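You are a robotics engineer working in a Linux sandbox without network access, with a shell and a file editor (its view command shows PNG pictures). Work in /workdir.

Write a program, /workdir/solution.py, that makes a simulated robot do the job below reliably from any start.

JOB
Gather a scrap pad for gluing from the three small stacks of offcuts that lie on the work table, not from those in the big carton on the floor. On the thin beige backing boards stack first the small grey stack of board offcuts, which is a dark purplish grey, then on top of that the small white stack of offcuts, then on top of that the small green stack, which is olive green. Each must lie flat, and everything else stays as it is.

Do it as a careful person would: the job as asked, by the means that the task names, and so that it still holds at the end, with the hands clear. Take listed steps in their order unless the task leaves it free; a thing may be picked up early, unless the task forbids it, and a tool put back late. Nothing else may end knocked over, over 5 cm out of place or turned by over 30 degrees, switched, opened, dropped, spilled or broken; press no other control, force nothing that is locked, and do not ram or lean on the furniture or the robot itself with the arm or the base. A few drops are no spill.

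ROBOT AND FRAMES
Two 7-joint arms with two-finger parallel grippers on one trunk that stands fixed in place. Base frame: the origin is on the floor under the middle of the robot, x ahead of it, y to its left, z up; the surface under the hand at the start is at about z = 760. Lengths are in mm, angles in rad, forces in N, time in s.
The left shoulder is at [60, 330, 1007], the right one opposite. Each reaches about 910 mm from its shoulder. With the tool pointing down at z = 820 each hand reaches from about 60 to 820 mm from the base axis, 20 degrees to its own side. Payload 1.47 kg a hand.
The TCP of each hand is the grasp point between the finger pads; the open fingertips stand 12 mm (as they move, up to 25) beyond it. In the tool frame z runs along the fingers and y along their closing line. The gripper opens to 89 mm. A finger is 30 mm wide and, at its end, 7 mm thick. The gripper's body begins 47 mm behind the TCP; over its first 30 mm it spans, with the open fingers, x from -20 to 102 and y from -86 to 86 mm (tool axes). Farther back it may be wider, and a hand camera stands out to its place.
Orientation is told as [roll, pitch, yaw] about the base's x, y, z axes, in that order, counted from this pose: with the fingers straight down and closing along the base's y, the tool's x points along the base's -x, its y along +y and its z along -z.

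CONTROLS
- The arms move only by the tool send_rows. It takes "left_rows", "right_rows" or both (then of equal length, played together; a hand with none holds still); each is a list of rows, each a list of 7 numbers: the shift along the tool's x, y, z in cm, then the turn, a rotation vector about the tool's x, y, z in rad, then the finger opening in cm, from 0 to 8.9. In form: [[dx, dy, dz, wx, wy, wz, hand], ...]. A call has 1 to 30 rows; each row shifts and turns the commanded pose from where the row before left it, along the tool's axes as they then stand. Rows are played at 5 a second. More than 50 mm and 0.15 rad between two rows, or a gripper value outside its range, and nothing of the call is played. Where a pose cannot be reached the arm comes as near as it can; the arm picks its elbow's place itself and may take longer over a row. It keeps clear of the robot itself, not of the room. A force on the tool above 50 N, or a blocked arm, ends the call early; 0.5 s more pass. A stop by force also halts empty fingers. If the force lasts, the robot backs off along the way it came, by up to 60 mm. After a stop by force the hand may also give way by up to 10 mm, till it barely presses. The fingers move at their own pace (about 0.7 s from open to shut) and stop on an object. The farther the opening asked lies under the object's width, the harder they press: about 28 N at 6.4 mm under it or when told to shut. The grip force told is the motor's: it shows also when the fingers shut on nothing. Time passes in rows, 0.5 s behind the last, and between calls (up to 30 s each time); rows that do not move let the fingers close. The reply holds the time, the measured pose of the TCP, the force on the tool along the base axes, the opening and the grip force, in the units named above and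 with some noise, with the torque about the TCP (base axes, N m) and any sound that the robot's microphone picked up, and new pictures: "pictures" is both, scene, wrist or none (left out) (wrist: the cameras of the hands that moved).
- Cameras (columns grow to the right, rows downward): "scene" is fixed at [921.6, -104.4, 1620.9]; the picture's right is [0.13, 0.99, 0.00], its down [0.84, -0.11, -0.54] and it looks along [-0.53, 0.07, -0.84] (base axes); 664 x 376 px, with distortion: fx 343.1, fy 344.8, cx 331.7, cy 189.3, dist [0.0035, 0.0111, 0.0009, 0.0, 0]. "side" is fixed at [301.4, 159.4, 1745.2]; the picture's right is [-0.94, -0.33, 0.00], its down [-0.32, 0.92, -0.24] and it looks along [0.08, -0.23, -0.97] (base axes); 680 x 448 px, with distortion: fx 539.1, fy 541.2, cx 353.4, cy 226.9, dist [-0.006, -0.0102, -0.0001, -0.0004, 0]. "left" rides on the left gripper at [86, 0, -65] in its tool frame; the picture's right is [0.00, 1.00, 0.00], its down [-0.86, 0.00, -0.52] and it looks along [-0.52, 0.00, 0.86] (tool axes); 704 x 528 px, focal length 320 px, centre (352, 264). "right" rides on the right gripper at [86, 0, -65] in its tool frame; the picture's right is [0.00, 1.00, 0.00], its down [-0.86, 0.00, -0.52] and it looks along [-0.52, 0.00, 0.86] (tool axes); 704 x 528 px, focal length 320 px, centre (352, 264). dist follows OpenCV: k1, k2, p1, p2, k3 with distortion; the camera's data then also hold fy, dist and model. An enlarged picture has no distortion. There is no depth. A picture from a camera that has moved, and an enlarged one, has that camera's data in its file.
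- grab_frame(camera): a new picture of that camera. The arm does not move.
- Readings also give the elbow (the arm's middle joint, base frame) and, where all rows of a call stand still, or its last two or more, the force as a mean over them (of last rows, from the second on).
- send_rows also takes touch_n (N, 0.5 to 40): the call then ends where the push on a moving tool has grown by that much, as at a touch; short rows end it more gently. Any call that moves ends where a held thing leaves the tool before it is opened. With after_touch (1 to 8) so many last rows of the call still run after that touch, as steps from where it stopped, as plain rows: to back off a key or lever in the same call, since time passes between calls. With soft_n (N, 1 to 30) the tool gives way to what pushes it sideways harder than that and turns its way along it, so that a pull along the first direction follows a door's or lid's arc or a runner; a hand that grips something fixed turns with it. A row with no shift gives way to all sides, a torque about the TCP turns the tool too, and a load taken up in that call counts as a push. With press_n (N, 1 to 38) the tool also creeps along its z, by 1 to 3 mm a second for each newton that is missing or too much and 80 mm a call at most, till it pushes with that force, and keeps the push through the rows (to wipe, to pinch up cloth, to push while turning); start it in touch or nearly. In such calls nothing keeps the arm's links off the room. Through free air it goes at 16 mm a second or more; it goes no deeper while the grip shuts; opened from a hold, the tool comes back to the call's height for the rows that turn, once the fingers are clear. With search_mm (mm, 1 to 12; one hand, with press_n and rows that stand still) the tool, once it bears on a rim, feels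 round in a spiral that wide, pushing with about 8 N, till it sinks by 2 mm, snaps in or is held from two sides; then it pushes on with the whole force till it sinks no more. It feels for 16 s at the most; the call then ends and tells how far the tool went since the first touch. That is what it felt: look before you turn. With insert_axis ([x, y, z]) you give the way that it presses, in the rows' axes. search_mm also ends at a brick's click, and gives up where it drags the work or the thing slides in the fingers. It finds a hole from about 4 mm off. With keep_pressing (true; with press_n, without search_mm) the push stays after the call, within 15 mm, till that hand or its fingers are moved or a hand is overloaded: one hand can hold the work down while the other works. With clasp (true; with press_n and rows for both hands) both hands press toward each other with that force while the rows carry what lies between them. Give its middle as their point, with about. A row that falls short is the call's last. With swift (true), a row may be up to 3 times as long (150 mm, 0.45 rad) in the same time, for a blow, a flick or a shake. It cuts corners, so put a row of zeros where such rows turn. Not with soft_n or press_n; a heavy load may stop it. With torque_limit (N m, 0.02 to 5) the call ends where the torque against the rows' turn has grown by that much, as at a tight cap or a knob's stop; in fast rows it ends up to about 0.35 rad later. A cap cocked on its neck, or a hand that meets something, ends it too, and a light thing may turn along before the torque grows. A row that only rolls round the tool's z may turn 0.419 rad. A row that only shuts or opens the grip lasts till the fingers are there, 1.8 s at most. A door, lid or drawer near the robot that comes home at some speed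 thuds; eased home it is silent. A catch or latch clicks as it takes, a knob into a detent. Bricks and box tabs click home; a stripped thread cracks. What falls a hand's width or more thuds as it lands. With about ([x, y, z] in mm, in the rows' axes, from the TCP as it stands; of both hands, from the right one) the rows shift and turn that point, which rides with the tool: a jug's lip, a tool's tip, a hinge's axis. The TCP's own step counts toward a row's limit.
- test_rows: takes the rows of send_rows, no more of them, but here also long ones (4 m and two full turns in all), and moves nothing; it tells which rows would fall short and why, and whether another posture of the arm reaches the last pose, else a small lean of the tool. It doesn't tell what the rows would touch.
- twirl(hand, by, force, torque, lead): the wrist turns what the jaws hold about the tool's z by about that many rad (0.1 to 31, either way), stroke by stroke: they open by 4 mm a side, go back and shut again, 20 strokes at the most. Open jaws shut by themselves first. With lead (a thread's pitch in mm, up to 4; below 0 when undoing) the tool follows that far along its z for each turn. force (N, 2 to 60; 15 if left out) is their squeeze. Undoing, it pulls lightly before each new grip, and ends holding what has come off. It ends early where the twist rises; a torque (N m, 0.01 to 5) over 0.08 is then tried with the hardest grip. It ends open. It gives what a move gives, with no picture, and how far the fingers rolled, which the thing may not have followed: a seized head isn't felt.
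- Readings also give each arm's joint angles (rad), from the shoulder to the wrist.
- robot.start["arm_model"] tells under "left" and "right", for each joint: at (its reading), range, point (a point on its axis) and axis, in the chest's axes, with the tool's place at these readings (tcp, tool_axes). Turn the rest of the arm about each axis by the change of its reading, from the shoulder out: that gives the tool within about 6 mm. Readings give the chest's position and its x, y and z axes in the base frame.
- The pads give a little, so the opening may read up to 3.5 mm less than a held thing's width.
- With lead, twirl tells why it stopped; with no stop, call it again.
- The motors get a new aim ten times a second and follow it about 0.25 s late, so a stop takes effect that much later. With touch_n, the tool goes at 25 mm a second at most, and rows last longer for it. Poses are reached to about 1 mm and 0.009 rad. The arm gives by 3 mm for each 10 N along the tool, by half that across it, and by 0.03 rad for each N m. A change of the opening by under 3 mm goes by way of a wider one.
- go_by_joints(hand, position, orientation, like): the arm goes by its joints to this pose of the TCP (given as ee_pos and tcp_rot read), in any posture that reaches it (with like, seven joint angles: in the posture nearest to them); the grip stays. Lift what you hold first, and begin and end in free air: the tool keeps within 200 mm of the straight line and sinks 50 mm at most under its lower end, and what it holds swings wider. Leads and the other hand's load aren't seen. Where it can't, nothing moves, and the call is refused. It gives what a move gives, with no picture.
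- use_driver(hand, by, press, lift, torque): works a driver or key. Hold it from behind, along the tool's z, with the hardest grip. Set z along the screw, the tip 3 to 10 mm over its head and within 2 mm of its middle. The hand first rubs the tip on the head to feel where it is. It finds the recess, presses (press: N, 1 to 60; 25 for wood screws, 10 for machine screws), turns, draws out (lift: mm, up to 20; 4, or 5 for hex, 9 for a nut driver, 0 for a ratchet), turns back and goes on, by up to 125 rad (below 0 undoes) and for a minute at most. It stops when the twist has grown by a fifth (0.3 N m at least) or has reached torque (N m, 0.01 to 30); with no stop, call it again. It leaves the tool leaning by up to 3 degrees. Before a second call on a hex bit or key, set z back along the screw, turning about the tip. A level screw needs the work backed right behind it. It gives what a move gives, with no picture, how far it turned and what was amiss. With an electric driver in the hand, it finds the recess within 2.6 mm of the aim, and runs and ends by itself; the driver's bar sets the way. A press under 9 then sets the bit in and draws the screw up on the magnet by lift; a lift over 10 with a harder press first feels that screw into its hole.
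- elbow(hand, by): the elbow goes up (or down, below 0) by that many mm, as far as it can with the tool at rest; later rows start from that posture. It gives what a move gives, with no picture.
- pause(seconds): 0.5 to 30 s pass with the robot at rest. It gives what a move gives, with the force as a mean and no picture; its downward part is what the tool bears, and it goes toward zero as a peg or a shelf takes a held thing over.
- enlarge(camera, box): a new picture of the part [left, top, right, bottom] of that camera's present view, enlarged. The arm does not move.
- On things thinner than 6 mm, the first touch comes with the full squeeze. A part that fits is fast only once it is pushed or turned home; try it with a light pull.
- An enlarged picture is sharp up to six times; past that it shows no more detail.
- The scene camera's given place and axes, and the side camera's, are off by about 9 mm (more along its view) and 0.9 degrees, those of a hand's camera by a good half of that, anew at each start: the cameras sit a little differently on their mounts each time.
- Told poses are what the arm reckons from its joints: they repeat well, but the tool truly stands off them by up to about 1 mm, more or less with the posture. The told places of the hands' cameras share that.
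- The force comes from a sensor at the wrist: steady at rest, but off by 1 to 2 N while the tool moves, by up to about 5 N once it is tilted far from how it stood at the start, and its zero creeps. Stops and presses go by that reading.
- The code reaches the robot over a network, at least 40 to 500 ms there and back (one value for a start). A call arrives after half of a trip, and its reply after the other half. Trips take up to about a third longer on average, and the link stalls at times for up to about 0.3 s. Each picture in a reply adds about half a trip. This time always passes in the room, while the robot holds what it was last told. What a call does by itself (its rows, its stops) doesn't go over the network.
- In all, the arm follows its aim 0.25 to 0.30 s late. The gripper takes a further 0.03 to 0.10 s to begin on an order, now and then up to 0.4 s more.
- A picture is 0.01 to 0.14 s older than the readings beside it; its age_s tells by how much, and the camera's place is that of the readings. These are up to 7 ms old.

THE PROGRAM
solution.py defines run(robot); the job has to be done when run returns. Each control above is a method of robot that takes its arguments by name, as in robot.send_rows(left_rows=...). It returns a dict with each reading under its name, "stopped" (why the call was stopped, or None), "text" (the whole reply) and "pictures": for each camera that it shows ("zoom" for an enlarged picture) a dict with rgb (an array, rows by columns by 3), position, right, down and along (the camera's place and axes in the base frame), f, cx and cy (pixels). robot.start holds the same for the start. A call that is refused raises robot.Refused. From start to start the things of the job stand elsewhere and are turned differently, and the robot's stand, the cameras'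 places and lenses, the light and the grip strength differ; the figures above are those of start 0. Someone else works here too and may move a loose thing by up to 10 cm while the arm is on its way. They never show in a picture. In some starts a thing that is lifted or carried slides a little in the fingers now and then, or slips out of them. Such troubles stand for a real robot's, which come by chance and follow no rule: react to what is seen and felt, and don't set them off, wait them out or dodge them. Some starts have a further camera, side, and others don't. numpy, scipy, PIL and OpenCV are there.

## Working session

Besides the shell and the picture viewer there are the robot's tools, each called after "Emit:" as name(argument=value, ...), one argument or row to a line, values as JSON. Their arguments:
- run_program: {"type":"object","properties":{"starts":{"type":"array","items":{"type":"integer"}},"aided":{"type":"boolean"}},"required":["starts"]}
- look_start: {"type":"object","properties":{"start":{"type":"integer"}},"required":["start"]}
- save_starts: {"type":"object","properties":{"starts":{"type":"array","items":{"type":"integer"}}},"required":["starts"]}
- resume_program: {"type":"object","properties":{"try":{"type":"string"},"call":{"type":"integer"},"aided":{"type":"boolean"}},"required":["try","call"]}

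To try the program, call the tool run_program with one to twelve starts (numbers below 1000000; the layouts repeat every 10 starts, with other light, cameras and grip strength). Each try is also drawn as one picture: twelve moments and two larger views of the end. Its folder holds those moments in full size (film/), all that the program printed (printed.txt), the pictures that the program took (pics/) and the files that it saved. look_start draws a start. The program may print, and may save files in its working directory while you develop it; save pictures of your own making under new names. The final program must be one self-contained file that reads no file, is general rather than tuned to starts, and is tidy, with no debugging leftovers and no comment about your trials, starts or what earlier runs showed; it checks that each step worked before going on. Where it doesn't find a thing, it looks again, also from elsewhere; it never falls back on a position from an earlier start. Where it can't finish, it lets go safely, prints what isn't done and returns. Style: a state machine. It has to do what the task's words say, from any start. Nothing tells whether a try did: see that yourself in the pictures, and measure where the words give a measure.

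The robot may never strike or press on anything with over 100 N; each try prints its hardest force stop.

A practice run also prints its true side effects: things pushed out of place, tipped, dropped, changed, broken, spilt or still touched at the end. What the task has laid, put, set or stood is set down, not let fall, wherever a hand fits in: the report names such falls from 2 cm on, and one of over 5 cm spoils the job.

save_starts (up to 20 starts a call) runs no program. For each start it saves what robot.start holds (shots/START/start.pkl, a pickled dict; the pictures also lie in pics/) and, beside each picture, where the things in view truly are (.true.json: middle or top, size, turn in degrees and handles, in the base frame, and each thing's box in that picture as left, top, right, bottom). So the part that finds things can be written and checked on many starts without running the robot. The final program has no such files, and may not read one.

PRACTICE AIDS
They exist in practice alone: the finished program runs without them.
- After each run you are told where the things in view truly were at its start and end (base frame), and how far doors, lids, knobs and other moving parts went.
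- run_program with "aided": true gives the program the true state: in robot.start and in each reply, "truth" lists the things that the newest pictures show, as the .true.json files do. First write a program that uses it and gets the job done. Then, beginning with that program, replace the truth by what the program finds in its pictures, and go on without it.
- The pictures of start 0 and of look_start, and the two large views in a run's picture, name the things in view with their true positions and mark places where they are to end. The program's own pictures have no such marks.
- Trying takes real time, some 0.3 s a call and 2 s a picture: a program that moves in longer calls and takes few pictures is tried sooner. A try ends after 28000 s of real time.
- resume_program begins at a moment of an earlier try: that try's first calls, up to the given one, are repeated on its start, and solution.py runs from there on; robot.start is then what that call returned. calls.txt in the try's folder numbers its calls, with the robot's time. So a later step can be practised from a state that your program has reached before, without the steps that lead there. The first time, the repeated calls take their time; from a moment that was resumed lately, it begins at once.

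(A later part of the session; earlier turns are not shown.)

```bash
def clutter_map(views, boxes):
    """Map cells that show neither bare table nor one of the boxes."""
    bare = False
    for view in views:
        colour, seen = view.from_above(cv2.blur(view.colour, (3, 3)), TABLE_Z, MAP_CELL)
        bare = bare | (seen > 0) & (colour.mean(-1) > 0.6) & (np.ptp(colour, axis=-1) < 0.07)
    rows, columns = np.indices(bare.shape) * MAP_CELL
    points = np.dstack([AREA[0] + rows, AREA[1] + columns, np.full(bare.shape, TABLE_Z)])
    for box in boxes:
        bare |= box.covers(points, 5)
    return ndimage.binary_opening(~bare, np.ones((2, 2)))


# ---------------------------------------------------------------- finding the boxes

# How far a fit may move a box along and about its own axes.
SLIDING = (30, 30, 0.01, 1e-4, 1e-4, 0.3)
TUMBLING = (30, 30, 10, 0.2, 0.2, 0.3)
GRIPPED = (20, 1, 2, 1e-4, 0.1, 0.02)
ACROSS = np.arange(-14, 14.01, 0.4)  # offsets at which an edge is looked for

# support: for each side (-x, +x, -y, +y) the part of it that shows as an edge; nan where out of sight.
Fit = namedtuple("Fit", "box support")


def edge_pieces(box, view, others):
    """Short pieces of the box's edges in sight: side, points, normal of the sight plane, flank depth."""
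    eye = box.local(view.eye)
    for side, (axis, sign) in enumerate(itertools.product((0, 1), (-1, 1))):
        along, outward = np.eye(3)[1 - axis], sign * np.eye(3)[axis]
        reach = box.half[1 - axis] - 5
        count = round(reach / 11)
        top = outward * box.half[axis] + (0, 0, box.half[2])
        sight = eye - top
        flank = 2 * box.half[2] * sign * sight[axis] / np.hypot(sight[axis], sight[2])
        edges = [(top, THINGS[box.name].fringe, 0) if flank <= 0 else (top * (1, 1, -1), -0.5, 0)]
        if flank > 5:
            edges.append((top, 2.5, flank))
        for middle, outset, depth in edges:
            normal = np.cross(along, eye - middle)
            normal *= np.sign(normal @ outward) / np.linalg.norm(normal)
            points = middle + outset * normal + np.linspace(-reach, reach, 8 * count)[:, None] * along
            seen = view.sees(apply(box.pose, points), others)
            for piece in points.reshape(count, 8, 3)[seen.reshape(count, 8).all(1)]:
                yield side, piece, normal, depth


def edge_evidence(box, view, others):
    """For each piece: side, shift across it per motion of the box, colour steps across it, flank depth, weight."""
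    pieces = list(edge_pieces(box, view, others))
    if not pieces:
        return None
    sides, points, normals, flanks = map(np.array, zip(*pieces))
    shape = len(pieces), 8, len(ACROSS)
    pixels = view.project(apply(box.pose, points[:, :, None] + ACROSS[:, None] * normals[:, None, None]))
    pixels = pixels.reshape(-1, len(ACROSS), 2)
    profiles = sample(view.log, pixels).reshape(*shape, 3).mean(1)
    sharp, soft = (ndimage.gaussian_filter1d(profiles, blur, axis=1, order=1, mode="nearest") for blur in (1.5, 6))
    steps = np.linalg.norm(sharp - soft, axis=2) * sample(view.clear, pixels).reshape(shape).all(1)
    steps *= steps >= ndimage.maximum_filter1d(steps, 3, axis=1)
    middles = points.mean(1)
    nearness = 200 / np.maximum(np.linalg.norm(middles - box.local(view.eye), axis=1), 150)
    return sides, np.c_[normals, np.cross(middles, normals)], steps, flanks, nearness


def fit(box, views, others, freedom=SLIDING):
    """Draw the box's edges onto the edges in the views."""
    stiffness, moved = 1 / np.square(freedom), np.zeros(6)
    for width in (6, 4, 3, 2, 1.5, 1.5):
        evidence = [found for found in (edge_evidence(box, view, others) for view in views) if found]
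        if not evidence:
            return Fit(box, np.full(4, np.nan))
        sides, jacobian, steps, flanks, nearness = map(np.concatenate, zip(*evidence))
        strength = (steps > 0.008) * (steps / (steps + 0.08)) ** 2
        trust = nearness * np.where(flanks > 0, np.clip(flanks / (3 * width) - 0.5, 0, 0.5), 1)
        motion = np.zeros(6)
        for _ in range(4):
            pull = strength * np.exp(-0.5 * ((ACROSS - (jacobian @ motion)[:, None]) / width) ** 2)
            weighted = jacobian.T * trust / (pull.sum(1) + 0.01)
            motion = np.linalg.solve(weighted * pull.sum(1) @ jacobian + np.diag(stiffness),
                                     weighted @ (pull @ ACROSS) - stiffness * moved)
        moved += motion
        box = Box(box.name, box.pose @ nudge(motion))
    on_edge = np.abs(ACROSS - (jacobian @ motion)[:, None]) < 3
    shown = np.clip((steps * on_edge).max(1) / 0.03, 0, 1)
    return Fit(box, np.array([shown[sides == k].mean() if np.any(sides == k) else np.nan for k in range(4)]))


def colour_match(name, rgb):
    tone = np.stack([rgb.mean(-1), rgb[..., 0] - rgb[..., 1], rgb[..., 1] - rgb[..., 2]], -1)
    return 1 / (1 + np.sum(((tone - THINGS[name].tone) / (0.25, 0.035, 0.06)) ** 2, -1) ** 2)


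def has_its_colour(box, views, others):
    """Judged by the darker half of the top, as the rest may be glare."""
    points = box.grid(8, 1)
    for view in views:
        seen = view.sees(points, others)
        if seen.sum() >= 20:
            colours = sample(view.colour, view.project(points[seen])[None])[0]
            if colour_match(box.name, colours[np.argsort(colours.mean(1))[:len(colours) // 2]].mean(0)) > 0.3:
                return True
    return False


def convincing(found, sides=4):
    support = found.support[~np.isnan(found.support)]
    return len(support) >= sides and support.min() > 0.38 and support.mean() > 0.76


def edge_field(views, z, cell, area):
    """Edges on the plane at height z (as squared complex gradients), and its glare-free colour."""
    field, count, darkest = 0, 0, None
    for view in views:
        image, seen = view.from_above(view.log, z, cell / 2, area)
        image = cv2.GaussianBlur(image, (0, 0), 1.2)[::2, ::2]
        seen = cv2.erode(seen, np.ones((7, 7)))[::2, ::2]
        square = np.mean((cv2.Sobel(image, -1, 0, 1) + 1j * cv2.Sobel(image, -1, 1, 0)) ** 2, -1)
        field, count = field + seen * square / (np.abs(square) + 0.15 ** 2), count + seen
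        image[seen == 0] = 9
        darkest = image if darkest is None else np.where((image.sum(-1) < darkest.sum(-1))[..., None], image, darkest)
    known = (count > 0).astype(np.float32)
    patch = (round(45 / cell),) * 2
    colour = cv2.blur((np.exp(darkest) - 0.15) * known[..., None], patch) / (cv2.blur(known, patch)[..., None] + 1e-4)
    return field / (count + 0.3), colour


def candidates(name, views, level, area, cell=2.0):
    """The level poses, standing at that height, whose outline and colour fit best."""
    length, width, height = THINGS[name].size
    field, colour = edge_field(views, level + height, cell, area)
    best, best_yaw = np.zeros(field.shape), np.zeros(field.shape)
    radius = round(length / cell / 2)
    for yaw in np.radians(np.arange(0, 180, 4)):
        along, across = np.array([np.sin(yaw), np.cos(yaw)]) / cell, np.array([np.cos(yaw), -np.sin(yaw)]) / cell
        facing = np.real(field * np.exp(-2j * yaw)).astype(np.float32)
        score = 1
        for response, run, out in ((-facing, along * length, across * width), (facing, across * width, along * length)):
            stroke = np.zeros((2 * radius + 1,) * 2, np.float32)
            cv2.line(stroke, *(np.round(radius + k * run).astype(int).tolist() for k in (-0.45, 0.45)), 1.0)
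            lines = cv2.dilate(cv2.filter2D(response, -1, stroke / stroke.sum()), np.ones((3, 3)))
            for k in (-0.5, 0.5):
                score = score * (0.1 + cv2.warpAffine(lines, np.c_[np.eye(2), k * out], lines.shape[::-1]).clip(0, 1))
        best_yaw[score > best] = yaw
        best = np.maximum(best, score)
    best = best ** 0.25 * (0.15 + colour_match(name, colour))
    for _ in range(4):
        row, column = np.unravel_index(best.argmax(), best.shape)
        yield Box(name, level_pose(area[0] + row * cell, area[1] + column * cell, level + height / 2, best_yaw[row, column]))
        cv2.circle(best, (int(column), int(row)), round(14 / cell), 0, -1)


def best_of(fits, views):
    good = [found for found in fits if convincing(found) and has_its_colour(found.box, views, [])]
    return max(good, key=lambda found: found.support.mean()).box if good else None


def area_around(box, radius=200):
    x, y, _ = np.round(box.centre)
    return x - radius, y - radius, x + radius, y + radius


def find_again(box, views, others):
    """The box at its height: where it was, or else shifted a little way; None if neither."""
    shifted = (fit(other, views, others) for other in candidates(box.name, views, box.bottom, area_around(box)))
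    return best_of([fit(box, views, others)], views) or best_of(shifted, views)


def find_anywhere(name, views, others):
    """The thing on the table, or else on top of or leaning on something; None if it isn't seen."""
    rough = []
    for level in TABLE_Z + np.arange(0, 61, 12):
        fits = [fit(box, views, []) for box in candidates(name, views, level, AREA)]
        box = best_of((fit(found.box.settled(others), views, others) for found in fits), views)
        if box:
            return box
        rough += fits
    rough.sort(key=lambda found: -np.nan_to_num(found.support).sum())
    return best_of((fit(found.box, views, others, TUMBLING) for found in rough[:6]), views)


# ---------------------------------------------------------------- the arms

class Arm:
    def __init__(self, robot, name):
        self.robot, self.name = robot, name
        self.side = 1 if name == "left" else -1
        self.readings = robot.start
        self.shoulder = np.add(robot.start["chest position"], robot.start["arm_model"][name]["point"][0])
        self.opening = OPEN
        self.mount = None

    @property
    def pose(self):
        rotation = Rotation.from_euler("xyz", self.readings[self.name + "_tcp_rot"]).as_matrix()
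        return frame(rotation @ FINGERS_DOWN, self.readings[self.name + "_ee_pos"])

    @property
    def width(self):
        return self.readings[self.name + "_gripper_width"]

    def azimuth(self, pose):
        return np.arctan2(pose[1, 3] - self.shoulder[1], pose[0, 3] - self.shoulder[0])

    def twist(self, pose, near=0.0):
        """The hand's heading against the arm's direction: about the angle of the last joint."""
        return near + wrap(np.arctan2(pose[0, 1], -pose[1, 1]) - self.azimuth(pose) - near)

    def stretch(self, pose):
        """The distance from the shoulder to the wrist."""
        x, y, z = (self.shoulder - pose[:3, 3]) @ pose[:3, :3]
        return np.hypot(np.hypot(x, y) - WRIST_OFFSET, z + TOOL_LENGTH)

    def path(self, poses, step, turn):
        """Even steps from here through the poses, turning the way that the last joint has room for."""
        start = self.pose
        twist = self.twist(start, self.side * self.readings[self.name + "_joint angles"][6])
        path = []
        for end in poses:
            end_twist = self.twist(end, twist if abs(wrap(self.twist(end) - twist)) < 0.3 else 0.0)
            swing = end_twist - twist + self.azimuth(end) - self.azimuth(start)
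            rest = Rotation.from_matrix((start.T @ level_pose(yaw=-swing) @ end)[:3, :3] * 0
                                        + start[:3, :3].T @ level_pose(yaw=-swing)[:3, :3] @ end[:3, :3]).as_rotvec()
            shift = end[:3, 3] - start[:3, 3]
            count = int(np.ceil(max(1, np.linalg.norm(shift) / step, (abs(swing) + np.linalg.norm(rest)) / turn)))
            for part in np.arange(1, count + 1) / count:
                turned = level_pose(yaw=swing * part) @ start @ nudge([0, 0, 0, *rest * part])
                path.append(frame(turned[:3, :3], start[:3, 3] + shift * part))
            start, twist = end, end_twist
        return path

    def rows(self, path):
        steps = [np.linalg.inv(a) @ b for a, b in zip([self.pose] + path, path)]
        return [np.r_[step[:3, 3] / 10, Rotation.from_matrix(step[:3, :3]).as_rotvec(), self.opening / 10].tolist()
                for step in steps]

    def send(self, rows, **options):
        """Play the rows; False if they were stopped."""
        for first in range(0, len(rows), 30):
            self.readings = self.robot.send_rows(**{self.name + "_rows": rows[first:first + 30]}, **options)
            if self.readings["stopped"]:
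                return False
        return True

    def still(self, count):
        return [[0.0] * 6 + [self.opening / 10]] * count

    def follow(self, path, **options):
        """True if the hand came to rest at the end of the path."""
        played = self.send(self.rows(path) + self.still(2), **options)
        return played and np.linalg.norm(self.pose[:3, 3] - path[-1][:3, 3]) < 6

    def move(self, *poses):
        return self.follow(self.path(poses, 45, 0.14))

    def feel_to(self, pose, step=5.0):
        """Move slowly; False if the hand touched something before it got there."""
        return self.follow(self.path([pose], step, 0.03), touch_n=TOUCH_N)

    def rise_to(self, z):
        """Go straight up, and a little inward where the arm is at full stretch."""
        pose = raised(self.pose, z - self.pose[2, 3])
        if z <= self.pose[2, 3]:
            return True
        inward = self.azimuth(pose) + np.pi
        while self.stretch(pose) > ARM_LENGTH and pose[0, 3] > self.shoulder[0]:
            pose = level_pose(3 * np.cos(inward), 3 * np.sin(inward)) @ pose
        return self.move(pose)

    def can_follow(self, poses):
        rows = self.rows(self.path(poses, 250, 0.6))
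        return "fall short" not in self.robot.test_rows(**{self.name + "_rows": rows})["text"]

    def set_opening(self, opening):
        if opening != self.opening:
            self.opening = opening
            self.send(self.still(1))
            self.send(self.still(2))

    def park(self):
        self.rise_to(TRAVEL_Z + 60)
        return self.move(tool_pose((330, 430 * self.side, 1080), np.radians(-120 * self.side), 0))

    def look(self):
        picture = self.robot.grab_frame(camera=self.name)["pictures"][self.name]
        return View(picture, self.pose, min(self.width, OPEN), self.mount)

    def tour(self, shift):
        """Pictures of the table from all round; the first tour also calibrates the camera."""
        self.rise_to(TRAVEL_Z + 60)
        self.set_opening(OPEN)
        stops = [tool_pose(np.add((x, -self.side * y, TOUR_Z), shift), np.radians(-self.side * heading), np.radians(lean))
                 for x, y, heading, lean in TOUR]
        views = []
        for stop in stops:
            self.move(stop)
            views.append(self.look())
        if self.mount is None:
            self.mount = calibrate(views)
            for view in views:
                view.set_mount(self.mount)
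        return views


# ---------------------------------------------------------------- planning a move

# grip: the tool's pose in the box's frame. box and goal are turned so that their x is the hand's heading.
Plan = namedtuple("Plan", "cost arm box grip goal")
HALF_TURN = level_pose(yaw=np.pi)


def approach_opening(box):
    return min(OPEN, 2 * box.half[1] + 14)


def grips(box):
    """Grips across the box's width, with their costs. Leaning the hand lets the arm reach farther."""
    for lean, shift in itertools.product((20, 10, 30, 40, 0, 48, 55), (0, -8, 8, -16, 16, -24, 24)):
        angle = np.radians(lean)
        z = TIP_CLEARANCE - box.half[2] + tip_reach(2 * box.half[1] - 2) * np.cos(angle) + 15 * np.sin(angle)
        yield abs(lean - 20) / 20 + (shift / 15) ** 2, tool_pose((shift, 0, z), 0, angle)


def places_on(base, box):
    """Poses for the box on the base, with their costs: centred and square is best."""
    room = base.half[0] - box.half[0]
    for skew, shift in itertools.product((0, -8, 8, -16, 16, -28, 28), (0, -0.4, 0.4, -0.8, 0.8)):
        pose = base.pose @ level_pose(shift * room, 0, base.half[2] + box.half[2], np.radians(skew))
        yield abs(skew) / 3 + abs(shift * room) / 4, pose


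def hand_points(opening):
    """Points on the fingers and on the low parts of the hand, in the tool's frame."""
    gap, tip = opening / 2, tip_reach(opening)
    fingers = np.mgrid[-15:15:7j, gap - 3:gap + 9:4j, tip - 30:tip + 3:4j].reshape(3, -1).T
    body = np.mgrid[-20:20:3j, 50:86:3j, -47:-47:1j].reshape(3, -1).T
    camera = np.mgrid[40:102:4j, 10:20:2j, -47:-47:1j].reshape(3, -1).T
    half = np.vstack([fingers, body, camera])
    return np.vstack([half, half * (1, -1, 1)])


class Planner:
    def __init__(self, box, others, clutter, bumps):
        self.box, self.others, self.clutter, self.bumps = box, others, clutter, bumps
        self.hand = hand_points(approach_opening(box))

    def hand_cost(self, arm, tool):
        """What speaks against having the open hand at this pose; infinite if it is out of reach."""
        stretch, twist = max(arm.stretch(tool), arm.stretch(raised(tool, 50))), abs(arm.twist(tool))
        if stretch > ARM_LENGTH or twist > np.radians(135):
            return np.inf
        points = apply(tool, self.hand)
        cells = ((points[:, :2] - AREA[:2]) / MAP_CELL).round().astype(int).clip(0, np.subtract(self.clutter.shape, 1))
        risk = np.interp(points[:, 2] - TABLE_Z, (10, 35, 110), (0.5, 0.03, 0))
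        cost = risk @ self.clutter[cells[:, 0], cells[:, 1]]
        cost += sum(np.sum(other.covers(points, 2) & (points[:, 2] < other.top - 1)) for other in self.others)
        cost += sum(6 for bump in self.bumps if np.abs(bump - tool)[:3, 3].max() < 7 and np.abs(bump - tool)[:3, :3].max() < 0.3)
        return cost + max(0, stretch - 610) / 15 + max(0, twist / np.radians(30) - 2.5) ** 2

    def plans(self, arms, places):
        """Ways to bring the box to one of the places, the best first. The first arm is preferred."""
        picks = [self.box.pose, self.box.pose @ HALF_TURN]
        places = [(cost, turned) for cost, pose in places for turned in (pose, pose @ HALF_TURN)]
        plans = []
        for (rank, arm), (grip_cost, grip) in itertools.product(enumerate(arms), grips(self.box)):
            pick_costs = [self.hand_cost(arm, pick @ grip) for pick in picks]
            if min(pick_costs) == np.inf:
                continue
            place_cost, place = min(((cost + self.hand_cost(arm, pose @ grip), pose) for cost, pose in places),
                                    key=lambda option: option[0])
            for pick_cost, pick in zip(pick_costs, picks):
                plans.append(Plan(4 * rank + grip_cost + pick_cost + place_cost, arm,
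                                  Box(self.box.name, pick), grip, Box(self.box.name, place)))
        return sorted((plan for plan in plans if plan.cost < np.inf), key=lambda plan: plan.cost)

    def free_places(self, arm):
        """Poses on bare table before the robot from which that arm can take the box with any lean."""
        room = ndimage.distance_transform_edt(~self.clutter) * MAP_CELL
        for x, y in itertools.product(range(380, 661, 40), range(-200, 201, 40)):
            yaw = arm.azimuth(level_pose(x, y))
            spot = Box(self.box.name, level_pose(x, y, TABLE_Z + self.box.half[2], yaw))
            points = spot.grid(-18, -1)
            cells = ((points[:, :2] - AREA[:2]) / MAP_CELL).astype(int)
            if room[cells[:, 0], cells[:, 1]].min() > 0 and not any(other.covers(points, 8).any() for other in self.others):
                yield np.hypot(x - 500, y) / 100, spot.pose


# ---------------------------------------------------------------- the job

class State(Enum):
    SURVEY = auto()
    PLAN = auto()
    APPROACH = auto()
    GRASP = auto()
    CARRY = auto()
    SET_DOWN = auto()
    PUT_BACK = auto()
    INSPECT = auto()
    LEAVE = auto()
    END = auto()


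class Job:
    def __init__(self, robot):
        self.arms = [Arm(robot, "right"), Arm(robot, "left")]  # the first is at work, the other is parked
        self.boxes = {}  # by name, as last seen
        self.layers = 1  # how many things of ORDER make up the pad so far
        self.clutter = None
        self.bumps = []  # tool poses on the way to which the hand met something
        self.plan = None
        self.held = None  # the carried box's pose in the tool's frame
        self.held_bias = None  # between that pose and what a fit in the hand camera gives
        self.surveys = self.fruitless_surveys = self.plans_made = 0

    @property
    def arm(self):
        return self.arms[0]

    @property
    def pad(self):
        return [self.boxes[name] for name in ORDER[:self.layers]]

    def others(self, name):
        return [box for box in self.boxes.values() if box.name != name]

    def run(self):
        steps = {State.SURVEY: self.survey, State.PLAN: self.make_plan, State.APPROACH: self.approach,
                 State.GRASP: self.grasp, State.CARRY: self.carry, State.SET_DOWN: self.set_down,
                 State.PUT_BACK: self.put_back, State.INSPECT: self.inspect, State.LEAVE: self.leave}
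        self.arms[1].park()
        state = State.SURVEY
        while state is not State.END:
            state = steps[state]()

    def change_arms(self):
        self.arm.park()
        self.arms.reverse()

    def find_pad(self, views):
        """Find the pad by its top layer, which tells by its height that the others are under it."""
        while self.layers > 1:
            old = self.pad[-1]
            top = find_again(old, views, [])
            if top:
                turn = wrap(2 * (top.yaw - old.yaw)) / 2
                shift = level_pose(*top.centre, turn) @ level_pose(*-old.centre)
                above = [Box(box.name, shift @ box.pose) for box in self.pad[1:]]
                backing = fit(Box(ORDER[0], shift @ self.pad[0].pose), views, above)
                if convincing(backing, sides=3) and above[0].lies_on(backing.box):
                    self.boxes.update({box.name: box for box in [backing.box] + above})
                    return True
            print(f"The {old.name} stack is no longer on the pad.")
            self.layers -= 1
        backing = find_anywhere(ORDER[0], views, [])
        if backing is None and ORDER[0] in self.boxes:
            covered = fit(self.boxes[ORDER[0]], views, [])
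            backing = covered.box if np.nanmean(np.r_[covered.support, 0]) > 0.5 else None
        if backing:
            self.boxes[ORDER[0]] = backing
        return backing is not None

    def survey(self):
        """Tour the table and find the pad and the loose stacks; after a miss, from elsewhere."""
        if self.surveys == MAX_SURVEYS or self.fruitless_surveys == 4:
            return State.LEAVE
        self.surveys += 1
        if self.fruitless_surveys >= 2:
            self.change_arms()
        views = self.arm.tour((-40, 70 * self.arm.side, -60) if self.fruitless_surveys % 2 else (0, 0, 0))
        self.fruitless_surveys += 1
        if self.arm.mount is None or not self.find_pad(views):
            print("The backing boards were not found.")
            return State.SURVEY
        missing = []
        for name in reversed(ORDER[self.layers:]):
            box = find_anywhere(name, views, self.others(name))
            if box:
                self.boxes[name] = box
            else:
                missing.append(name)
        self.clutter = clutter_map(views, self.boxes.values())
        if set(missing) & set(ORDER[self.layers:self.layers + 1]):
            print(f"The {ORDER[self.layers]} stack was not found.")
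            return State.SURVEY
        self.fruitless_surveys = 0
        return State.PLAN

    def make_plan(self):
        """Choose arm, grip and place for the next stack: on the pad, or first on a handier spot."""
        if self.layers == len(ORDER) or self.plans_made == MAX_PLANS:
            return State.LEAVE
        name = ORDER[self.layers]
        if name not in self.boxes:
            return State.SURVEY
        box, base = self.boxes[name], self.pad[-1]
        if box.lies_on(base):
            print(f"The {name} stack lies on the pad.")
            self.layers += 1
            return State.PLAN
        self.plans_made += 1
        planner = Planner(box, self.others(name), self.clutter, self.bumps)
        self.plan = self.first_feasible(planner.plans(self.arms, places_on(base, box)))
        if self.plan is None:
            placer = min(self.arms, key=lambda arm: np.linalg.norm(arm.shoulder - base.centre))
            places = [(cost, pose) for cost, pose in planner.free_places(placer)
                      if np.linalg.norm(pose[:3, 3] - box.centre) > 30]
            self.plan = self.first_feasible(planner.plans(self.arms, places)) if places else None
        if self.plan is None:
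            print(f"There is no way to move the {name} stack.")
            return State.LEAVE
        if self.plan.arm is not self.arm:
            self.change_arms()
        return State.SURVEY if self.arm.mount is None else State.APPROACH

    def first_feasible(self, plans):
        for plan in plans[:25]:
            pick, place = plan.box.pose @ plan.grip, plan.goal.pose @ plan.grip
            if plan.arm.can_follow([raised(pick, 90), pick, raised(pick, 50), raised(place, 50), place]):
                return plan
        return None

    def sight_stack(self):
        """Look at the planned stack and update the plan. Gives how far it is off, or None if it isn't seen."""
        planned = self.plan.box
        box = find_again(planned, [self.arm.look()], self.others(planned.name))
        if box is None:
            return None
        if abs(wrap(box.yaw - planned.yaw)) > np.pi / 2:
            box = Box(box.name, box.pose @ HALF_TURN)
        self.boxes[box.name] = box
        self.plan = self.plan._replace(box=box)
        return np.linalg.norm(box.grid(0, 1) - planned.grid(0, 1), axis=1).max()

    def approach(self):
        """Come down over the stack in stages, looking at it from each."""
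        arm = self.arm
        arm.rise_to(TRAVEL_Z)
        arm.set_opening(approach_opening(self.plan.box))
        pick = self.plan.box.pose @ self.plan.grip
        if not arm.move(raised(pick, max(90, TRAVEL_Z - 20 - pick[2, 3]))):
            self.bumps.append(pick)
            return State.PLAN
        for height in (None, 30):
            if height and not arm.feel_to(raised(self.plan.box.pose @ self.plan.grip, height)):
                self.bumps.append(pick)
                return State.PLAN
            off = self.sight_stack()
            if off is None or off > 12:
                print(f"The {self.plan.box.name} stack is not where it was.")
                return State.SURVEY if off is None and not height else State.PLAN
        return State.GRASP

    def grasp(self):
        """Lower the fingers beside the stack, see that it is between them, and shut them."""
        arm, box = self.arm, self.plan.box
        pick = box.pose @ self.plan.grip
        arm.move(raised(pick, 26))
        if not arm.feel_to(pick, step=3.0) and arm.pose[2, 3] > pick[2, 3] + 4:
            print(f"The fingers met something on the way down to the {box.name} stack.")
            self.bumps.append(pick)
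            return State.PLAN
        seen = fit(box, [arm.look()], [])
        if not convincing(seen, sides=3) or np.linalg.norm(seen.box.centre - box.centre) > 8:
            print(f"The {box.name} stack is not between the fingers.")
            return State.PLAN
        arm.set_opening(0.0)
        if not self.grips_stack():
            print(f"The fingers did not shut on the {box.name} stack.")
            arm.set_opening(approach_opening(box))
            return State.SURVEY
        x, _, z = (np.linalg.inv(arm.pose) @ seen.box.pose)[:3, 3]
        self.held = frame(self.plan.grip[:3, :3].T, (x, 0, z))
        self.held_bias = np.linalg.inv(fit(self.carried, [arm.look()], [], GRIPPED).box.pose) @ self.carried.pose
        return State.CARRY

    @property
    def carried(self):
        return Box(self.plan.box.name, self.arm.pose @ self.held)

    def grips_stack(self):
        return -7 < self.arm.width - 2 * self.plan.box.half[1] < 9

    def lost_stack(self):
        print(f"The {self.plan.box.name} stack slipped out of the fingers.")
        self.held = None
        del self.boxes[self.plan.box.name]
        return State.SURVEY

    def check_slide(self, view):
        """Update where the carried stack sits in the fingers."""
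        carried = self.carried
        starts = [carried.pose @ np.linalg.inv(self.held_bias) @ level_pose(x) for x in (0, -12, 12, -24, 24)]
        fits = [fit(Box(carried.name, start), [view], [], GRIPPED) for start in starts]
        fits = [found for found in fits if convincing(found, sides=3)]
        if fits:
            seen = Box(carried.name, max(fits, key=lambda found: round(np.nanmean(found.support), 1)).box.pose @ self.held_bias)
            if np.linalg.norm(seen.grid(0, 1) - carried.grid(0, 1), axis=1).max() > 3:
                print(f"The {carried.name} stack slid in the fingers.")
                self.held = np.linalg.inv(self.arm.pose) @ seen.pose

    def convey(self, pose):
        """Carry the stack level and low to above that pose, higher only over other stacks."""
        arm, name = self.arm, self.plan.box.name
        path = [arm.pose] + arm.path([pose @ np.linalg.inv(self.held)], 22, 0.09)
        boxes = [Box(name, tool @ self.held) for tool in path]
        floors = [max([TABLE_Z + CARRY_HEIGHT] + [other.top + PASSING_GAP for other in self.others(name)
                                                  if other.covers(box.grid(0, -1), 30).any()]) for box in boxes]
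        floors = ndimage.maximum_filter1d(floors, 3)
        path = [raised(tool, floor - box.grid(0, -1)[:, 2].min()) for tool, box, floor in zip(path, boxes, floors)]
        return arm.follow(arm.path(path[:1], 12, 0.09) + arm.path(path, 45, 0.14)[-len(path) + 1:]) if False else \
            arm.follow(arm.path(path, 30, 0.12))

    def pad_in_place(self, view):
        """Whether the parts of the backing boards that show past the carried stack are where they were."""
        seen = fit(self.pad[0], [view], self.pad[1:] + [self.carried])
        ends = seen.support[:2]
        return not np.any(ends < 0.4) and np.linalg.norm(seen.box.centre - self.pad[0].centre) < 7

    def carry(self):
        """Bring the stack to just short of its place, where the camera sees both it and the pad."""
        arrived = self.convey(self.plan.goal.pose @ level_pose(-35))
        if not self.grips_stack():
            return self.lost_stack()
        view = self.arm.look()
        self.check_slide(view)
        if not arrived or not self.pad_in_place(view):
            print("The pad is not where it was." if arrived else "The hand did not get to the pad.")
            return State.PUT_BACK
        return State.SET_DOWN

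    def lower_onto(self, goal):
        """Lower the stack onto the goal until it bears; gives how far over the goal it then is."""
        if self.convey(goal.pose) and self.grips_stack():
            self.check_slide(self.arm.look())
            tool = goal.pose @ np.linalg.inv(self.held)
            if self.arm.feel_to(raised(tool, 8)):
                self.arm.feel_to(raised(tool, -9), step=1.5)
        return self.carried.bottom - goal.bottom

    def let_go(self):
        self.boxes[self.plan.box.name] = self.carried.settled(self.others(self.plan.box.name))
        self.arm.set_opening(approach_opening(self.plan.box))
        self.held = None

    def set_down(self):
        """Let go only where the stack bears at the right height and the pad is under it."""
        height = self.lower_onto(self.plan.goal)
        if not self.grips_stack():
            return self.lost_stack()
        if not -7 < height < 16 or not self.pad_in_place(self.arm.look()):
            print(f"The {self.plan.box.name} stack did not come to bear on the pad.")
            self.bumps.append(self.plan.goal.pose @ self.plan.grip)
            return State.PUT_BACK
        self.let_go()
        return State.INSPECT

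    def put_back(self):
        """Set the stack down where it came from, to look round with an empty hand."""
        self.lower_onto(self.plan.box)
        if not self.grips_stack():
            return self.lost_stack()
        self.let_go()
        return State.SURVEY

    def inspect(self):
        """See from two sides how the stack has come to lie."""
        arm, name = self.arm, self.plan.box.name
        placed = self.boxes[name]
        arm.rise_to(arm.pose[2, 3] + 70)
        views = []
        for swing in (-0.6, 0.6):
            heading = arm.azimuth(placed.pose) + swing
            pose = level_pose(*placed.centre[:2], TRAVEL_Z + 70, heading) @ tool_pose((-60, 0, 0), 0, 0.55)
            while arm.stretch(pose) > ARM_LENGTH - 15:
                pose = level_pose(yaw=heading - swing) @ level_pose(-5) @ level_pose(yaw=swing - heading) @ pose
            arm.move(pose)
            views.append(arm.look())
        box = find_again(placed, views, [])
        if box is None:
            return State.SURVEY
        backing = fit(self.pad[0], views, self.pad[1:] + [box])
        if not convincing(backing, sides=3) or np.linalg.norm(backing.box.centre - self.pad[0].centre) > 7:
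            return State.SURVEY
        self.boxes[name] = box.settled(self.others(name))
        return State.PLAN

    def leave(self):
        """Take the hand away, and tell what is not done."""
        self.arm.park()
        for name in ORDER[self.layers:]:
            print(f"Not done: the {name} stack is not on the pad.")
        return State.END


def run(robot):
    Job(robot).run()
E
python3 - <<'E'
s=open('/workdir/dev/core.py').read()
s=s.replace("""Rotation.from_matrix((start.T @ level_pose(yaw=-swing) @ end)[:3, :3] * 0
                                        + start[:3, :3].T @ level_pose(yaw=-swing)[:3, :3] @ end[:3, :3]).as_rotvec()""","""Rotation.from_matrix(start[:3, :3].T @ (level_pose(yaw=-swing) @ end)[:3, :3]).as_rotvec()""")
s=s.replace("""arm.follow(arm.path(path[:1], 12, 0.09) + arm.path(path, 45, 0.14)[-len(path) + 1:]) if False else \\
            arm.follow(arm.path(path, 30, 0.12))""","arm.follow(arm.path(path, 30, 0.12))")
open('/workdir/dev/core.py','w').write(s)
E
cat > dev/shim.py <<'E'


# ---- development shim
import pickle as _pk, time as _tm, builtins as _bi, traceback as _tb
_LOG = []; _TXT = []; _NOW = [0.0, 0]
def _w(*a): _TXT.append('%6.1f #%d ' % tuple(_NOW) + ' '.join(str(x) for x in a))
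def print(*a): _w('>>', *a); _bi.print('%.0f' % _NOW[0], *a)
def _b(b): return 'None' if b is None else '%s(%.1f %.1f %.1f y%.1f t%.1f)' % (b.name, *b.centre, np.degrees(b.yaw), np.degrees(b.tilt))
class _Proxy:
    def __init__(s, r): s._r = r; s.start = r.start; s.Refused = r.Refused
    def __getattr__(s, k):
        f = getattr(s._r, k)
        def g(**kw):
            r = f(**kw); _NOW[1] += 1; _NOW[0] = r.get('time', _NOW[0]); _LOG.append((k, kw, r))
            if k == 'send_rows':
                h = 'left' if 'left_rows' in kw else 'right'
                _w(' rows', h[0], len(kw[h + '_rows']), 'T' if 'touch_n' in kw else '', r[h + '_ee_pos'], 'w', r[h + '_gripper_width'], r[h + '_finger_force'], 'F', r[h + '_ft_force'], 'J', np.round(r[h + '_joint angles'], 1).tolist(), r['stopped'] or '', [v for q, v in r.items() if 'sound' in q or 'heard' in q or 'short' in q] or '')
            if k == 'test_rows': _w(' test', r['text'][:200])
            if k == 'grab_frame' and 'truth' in r:
                _w(' truth', [(o['name'][:5], o['centre'], o['yaw'], o['tilt']) for o in r['truth'] if o['name'].endswith(' stack') and o['centre'][2] > 700])
            return r
        return g
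_fit0 = fit
def fit(box, views, others, freedom=SLIDING):
    r = _fit0(box, views, others, freedom)
    if len(views) < 3: _w('  fit', len(views), 'G' if freedom is GRIPPED else '', _b(r.box), np.round(r.support, 2), 'moved', np.round(box.local(r.box.centre), 1))
    return r
def _wrap(n):
    f = getattr(Job, n)
    def g(s, *a):
        t = _tm.time(); r = f(s, *a); _w('==', n, '->', r, '%.1fs' % (_tm.time() - t))
        if n in ('survey', 'inspect'): _w('   ', *[_b(b) for b in s.boxes.values()])
        if n == 'make_plan' and s.plan and r is State.APPROACH:
            p = s.plan; _w('    plan', p.arm.name, 'cost %.1f lean %.0f shift %.0f' % (p.cost, np.degrees(np.arcsin(p.grip[0, 2])), p.grip[0, 3]), _b(p.box), _b(p.goal), 'stretch %.0f %.0f' % (p.arm.stretch(p.box.pose @ p.grip), p.arm.stretch(p.goal.pose @ p.grip)))
        return r
    setattr(Job, n, g)
for _n in 'survey make_plan approach grasp carry set_down put_back inspect leave'.split(): _wrap(_n)
_run0 = run
def run(robot):
    try: _run0(_Proxy(robot))
    except Exception: _w(_tb.format_exc()); raise
    finally:
        open('log.txt', 'w').write('\n'.join(_TXT) + '\n'); _pk.dump((robot.start, _LOG), open('log.pkl', 'wb'))
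E
cat > dev/build.py <<'E'
import sys
s=open('/workdir/dev/core.py').read()
for extra in sys.argv[1:]: s+=open('/workdir/dev/%s.py'%{'dbg':'shim'}.get(extra,extra)).read()
compile(s,'solution.py','exec'); open('/workdir/solution.py','w').write(s)
E
python3 dev/build.py dbg; df -h /workdir | tail -1
```

```text
/dev/vda        252G  1.8G   80G   3% /
```

Emit:
run_program(
  starts=[30],
  aided=true,
)

```text
start 30: the program ran to its end; ended at 436 s after 265 calls; force stops 0; side effects: none; picture: runs/004_start30/film.png
truly, at the start (base frame, mm): grey board offcut stack middle [456.0, -208.0, 771.0], turned 15.0 degrees; backing board stack middle [665.0, -176.0, 765.0], turned -99.0 degrees; white offcut stack middle [335.0, 111.0, 773.0], turned -179.0 degrees; green offcut stack middle [417.0, -7.0, 771.0], turned 0.0 degrees; white tape roll middle [571.0, -359.0, 821.0], turned -90.0 degrees; key middle [484.0, -275.0, 771.0], turned to 0.0 degrees (shut 0.0, open 40.0); key bunch middle [468.0, -345.0, 768.0], turned -108.0 degrees; key middle [489.0, -275.0, 768.0], turned to 0.0 degrees (shut 0.0, open 60.0); black type box lid middle [596.0, -362.0, 800.0], turned -89.0 degrees; key middle [495.0, -277.0, 765.0], turned to 0.0 degrees (shut 0.0, open 80.0); key middle [499.0, -281.0, 762.0], turned to 0.0 degrees (shut 0.0, open 100.0); paper clip middle [423.0, -290.0, 761.0], turned -150.0 degrees; red bottle cap middle [420.0, -388.0, 767.0], turned -90.0 degrees; white paper slip middle [416.0, -346.0, 760.0], its own corners [[388.0, -315.0, 760.0], [375.0, -349.0, 760.0], [444.0, -377.0, 760.0], [458.0, -343.0, 760.0]], 100% lying open; black type box middle [596.0, -362.0, 785.0], turned -89.0 degrees; black rag middle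 [310.0, -278.0, 772.0], its own corners [[241.0, -325.0, 763.0], [381.0, -321.0, 764.0], [374.0, -230.0, 761.0], [237.0, -239.0, 757.0]], 67% lying open
truly, at the end (base frame, mm): grey board offcut stack middle [664.0, -176.0, 781.0], turned -9.0 degrees; backing board stack middle [665.0, -176.0, 765.0], turned -99.0 degrees; white offcut stack middle [335.0, 111.0, 773.0], turned -179.0 degrees; green offcut stack middle [417.0, -7.0, 771.0], turned 0.0 degrees; pink invoice sheet 01251 middle [342.0, 396.0, 784.0], its own corners [[267.0, 556.0, 785.0], [172.0, 363.0, 765.0], [417.0, 236.0, 785.0], [515.0, 429.0, 783.0]], 100% lying open; red rag middle [278.0, -383.0, 770.0], its own corners [[264.0, -312.0, 762.0], [270.0, -454.0, 762.0], [299.0, -449.0, 765.0], [297.0, -317.0, 766.0]], 68% lying open; flowered rag middle [352.0, -397.0, 759.0], its own corners [[313.0, -313.0, 767.0], [308.0, -446.0, 707.0], [385.0, -444.0, 698.0], [386.0, -313.0, 763.0]], 55% lying open; red bottle cap middle [420.0, -388.0, 767.0], turned -90.0 degrees; yellow invoice sheet 01251 middle [359.0, 296.0, 784.0], its own corners [[250.0, 434.0, 784.0], [198.0, 225.0, 777.0], [468.0, 158.0, 785.0], [520.0, 367.0, 785.0]], 100% lying open; pink invoice sheet 01252 middle [350.0, 566.0, 784.0], its own corners [[210.0, 673.0, 780.0], [212.0, 457.0, 779.0], [491.0, 459.0, 785.0], [489.0, 675.0, 785.0]], 100% lying open; pink invoice sheet 01253 middle [390.0, 562.0, 784.0], its own corners [[249.0, 667.0, 784.0], [253.0, 452.0, 784.0], [531.0, 456.0, 784.0], [528.0, 672.0, 784.0]], 100% lying open; pink invoice sheet 01254 middle [393.0, 563.0, 784.0], its own corners [[251.0, 668.0, 784.0], [256.0, 452.0, 784.0], [535.0, 458.0, 784.0], [530.0, 674.0, 784.0]], 100% lying open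; pink invoice sheet 01255 middle [394.0, 564.0, 784.0], its own corners [[252.0, 669.0, 784.0], [257.0, 453.0, 784.0], [536.0, 459.0, 784.0], [531.0, 675.0, 784.0]], 100% lying open; pink invoice sheet 01256 middle [395.0, 563.0, 783.0], its own corners [[253.0, 667.0, 783.0], [258.0, 451.0, 783.0], [537.0, 459.0, 783.0], [532.0, 675.0, 783.0]], 100% lying open; yellow invoice sheet 01252 middle [390.0, 292.0, 784.0], its own corners [[258.0, 409.0, 784.0], [243.0, 194.0, 784.0], [522.0, 174.0, 784.0], [537.0, 390.0, 784.0]], 100% lying open; yellow invoice sheet 01253 middle [389.0, 290.0, 784.0], its own corners [[259.0, 409.0, 784.0], [241.0, 193.0, 784.0], [519.0, 171.0, 784.0], [537.0, 386.0, 784.0]], 100% lying open
truly, parts that move: key turns from 0 (shut) to 40 (open) degrees: 0 at the start, 0 to 0 on the way, 0 at the end; key turns from 0 (shut) to 60 (open) degrees: 0 at the start, 0 to 0 on the way, 0 at the end; key turns from 0 (shut) to 80 (open) degrees: 0 at the start, 0 to 0 on the way, 0 at the end; key turns from 0 (shut) to 100 (open) degrees: 0 at the start, 0 to 0 on the way, 0 at the end; blue case lid turns from 0 (shut) to 110 (open) degrees: -0 at the start, -0 to -0 on the way, -0 at the end
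50 The grey stack slid in the fingers.
63 The grey stack lies on the pad.
67 The white stack is not where it was.
101 The white stack is not where it was.
134 The white stack is not where it was.
166 The white stack is not where it was.
199 The white stack is not where it was.
232 The white stack is not where it was.
264 The white stack is not where it was.
297 The white stack is not where it was.
332 The white stack is not where it was.
364 The white stack is not where it was.
397 The white stack is not where it was.
429 The white stack is not where it was.
436 Not done: the white stack is not on the pad.
436 Not done: the green stack is not on the pad.
```

```bash
cd /workdir; wc -l dev/core.py; cat dev/shim.py; cat dev/build.py
```

```text
937 dev/core.py


# ---- development shim
import pickle as _pk, time as _tm, builtins as _bi, traceback as _tb
_LOG = []; _TXT = []; _NOW = [0.0, 0]
def _w(*a): _TXT.append('%6.1f #%d ' % tuple(_NOW) + ' '.join(str(x) for x in a))
def print(*a): _w('>>', *a); _bi.print('%.0f' % _NOW[0], *a)
def _b(b): return 'None' if b is None else '%s(%.1f %.1f %.1f y%.1f t%.1f)' % (b.name, *b.centre, np.degrees(b.yaw), np.degrees(b.tilt))
class _Proxy:
    def __init__(s, r): s._r = r; s.start = r.start; s.Refused = r.Refused
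    def __getattr__(s, k):
        f = getattr(s._r, k)
        def g(**kw):
            r = f(**kw); _NOW[1] += 1; _NOW[0] = r.get('time', _NOW[0]); _LOG.append((k, kw, r))
            if k == 'send_rows':
                h = 'left' if 'left_rows' in kw else 'right'
                _w(' rows', h[0], len(kw[h + '_rows']), 'T' if 'touch_n' in kw else '', r[h + '_ee_pos'], 'w', r[h + '_gripper_width'], r[h + '_finger_force'], 'F', r[h + '_ft_force'], 'J', np.round(r[h + '_joint angles'], 1).tolist(), r['stopped'] or '', [v for q, v in r.items() if 'sound' in q or 'heard' in q or 'short' in q] or '')
            if k == 'test_rows': _w(' test', r['text'][:200])
            if k == 'grab_frame' and 'truth' in r:
                _w(' truth', [(o['name'][:5], o['centre'], o['yaw'], o['tilt']) for o in r['truth'] if o['name'].endswith(' stack') and o['centre'][2] > 700])
            return r
        return g
_fit0 = fit
def fit(box, views, others, freedom=SLIDING):
    r = _fit0(box, views, others, freedom)
    if len(views) < 3: _w('  fit', len(views), 'G' if freedom is GRIPPED else '', _b(r.box), np.round(r.support, 2), 'moved', np.round(box.local(r.box.centre), 1))
    return r
def _wrap(n):
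    f = getattr(Job, n)
    def g(s, *a):
        t = _tm.time(); r = f(s, *a); _w('==', n, '->', r, '%.1fs' % (_tm.time() - t))
        if n in ('survey', 'inspect'): _w('   ', *[_b(b) for b in s.boxes.values()])
        if n == 'make_plan' and s.plan and r is State.APPROACH:
            p = s.plan; _w('    plan', p.arm.name, 'cost %.1f lean %.0f shift %.0f' % (p.cost, np.degrees(np.arcsin(p.grip[0, 2])), p.grip[0, 3]), _b(p.box), _b(p.goal), 'stretch %.0f %.0f' % (p.arm.stretch(p.box.pose @ p.grip), p.arm.stretch(p.goal.pose @ p.grip)))
        return r
    setattr(Job, n, g)
for _n in 'survey make_plan approach grasp carry set_down put_back inspect leave'.split(): _wrap(_n)
_run0 = run
def run(robot):
    try: _run0(_Proxy(robot))
    except Exception: _w(_tb.format_exc()); raise
    finally:
        open('log.txt', 'w').write('\n'.join(_TXT) + '\n'); _pk.dump((robot.start, _LOG), open('log.pkl', 'wb'))
import sys
s=open('/workdir/dev/core.py').read()
for extra in sys.argv[1:]: s+=open('/workdir/dev/%s.py'%{'dbg':'shim'}.get(extra,extra)).read()
compile(s,'solution.py','exec'); open('/workdir/solution.py','w').write(s)
```

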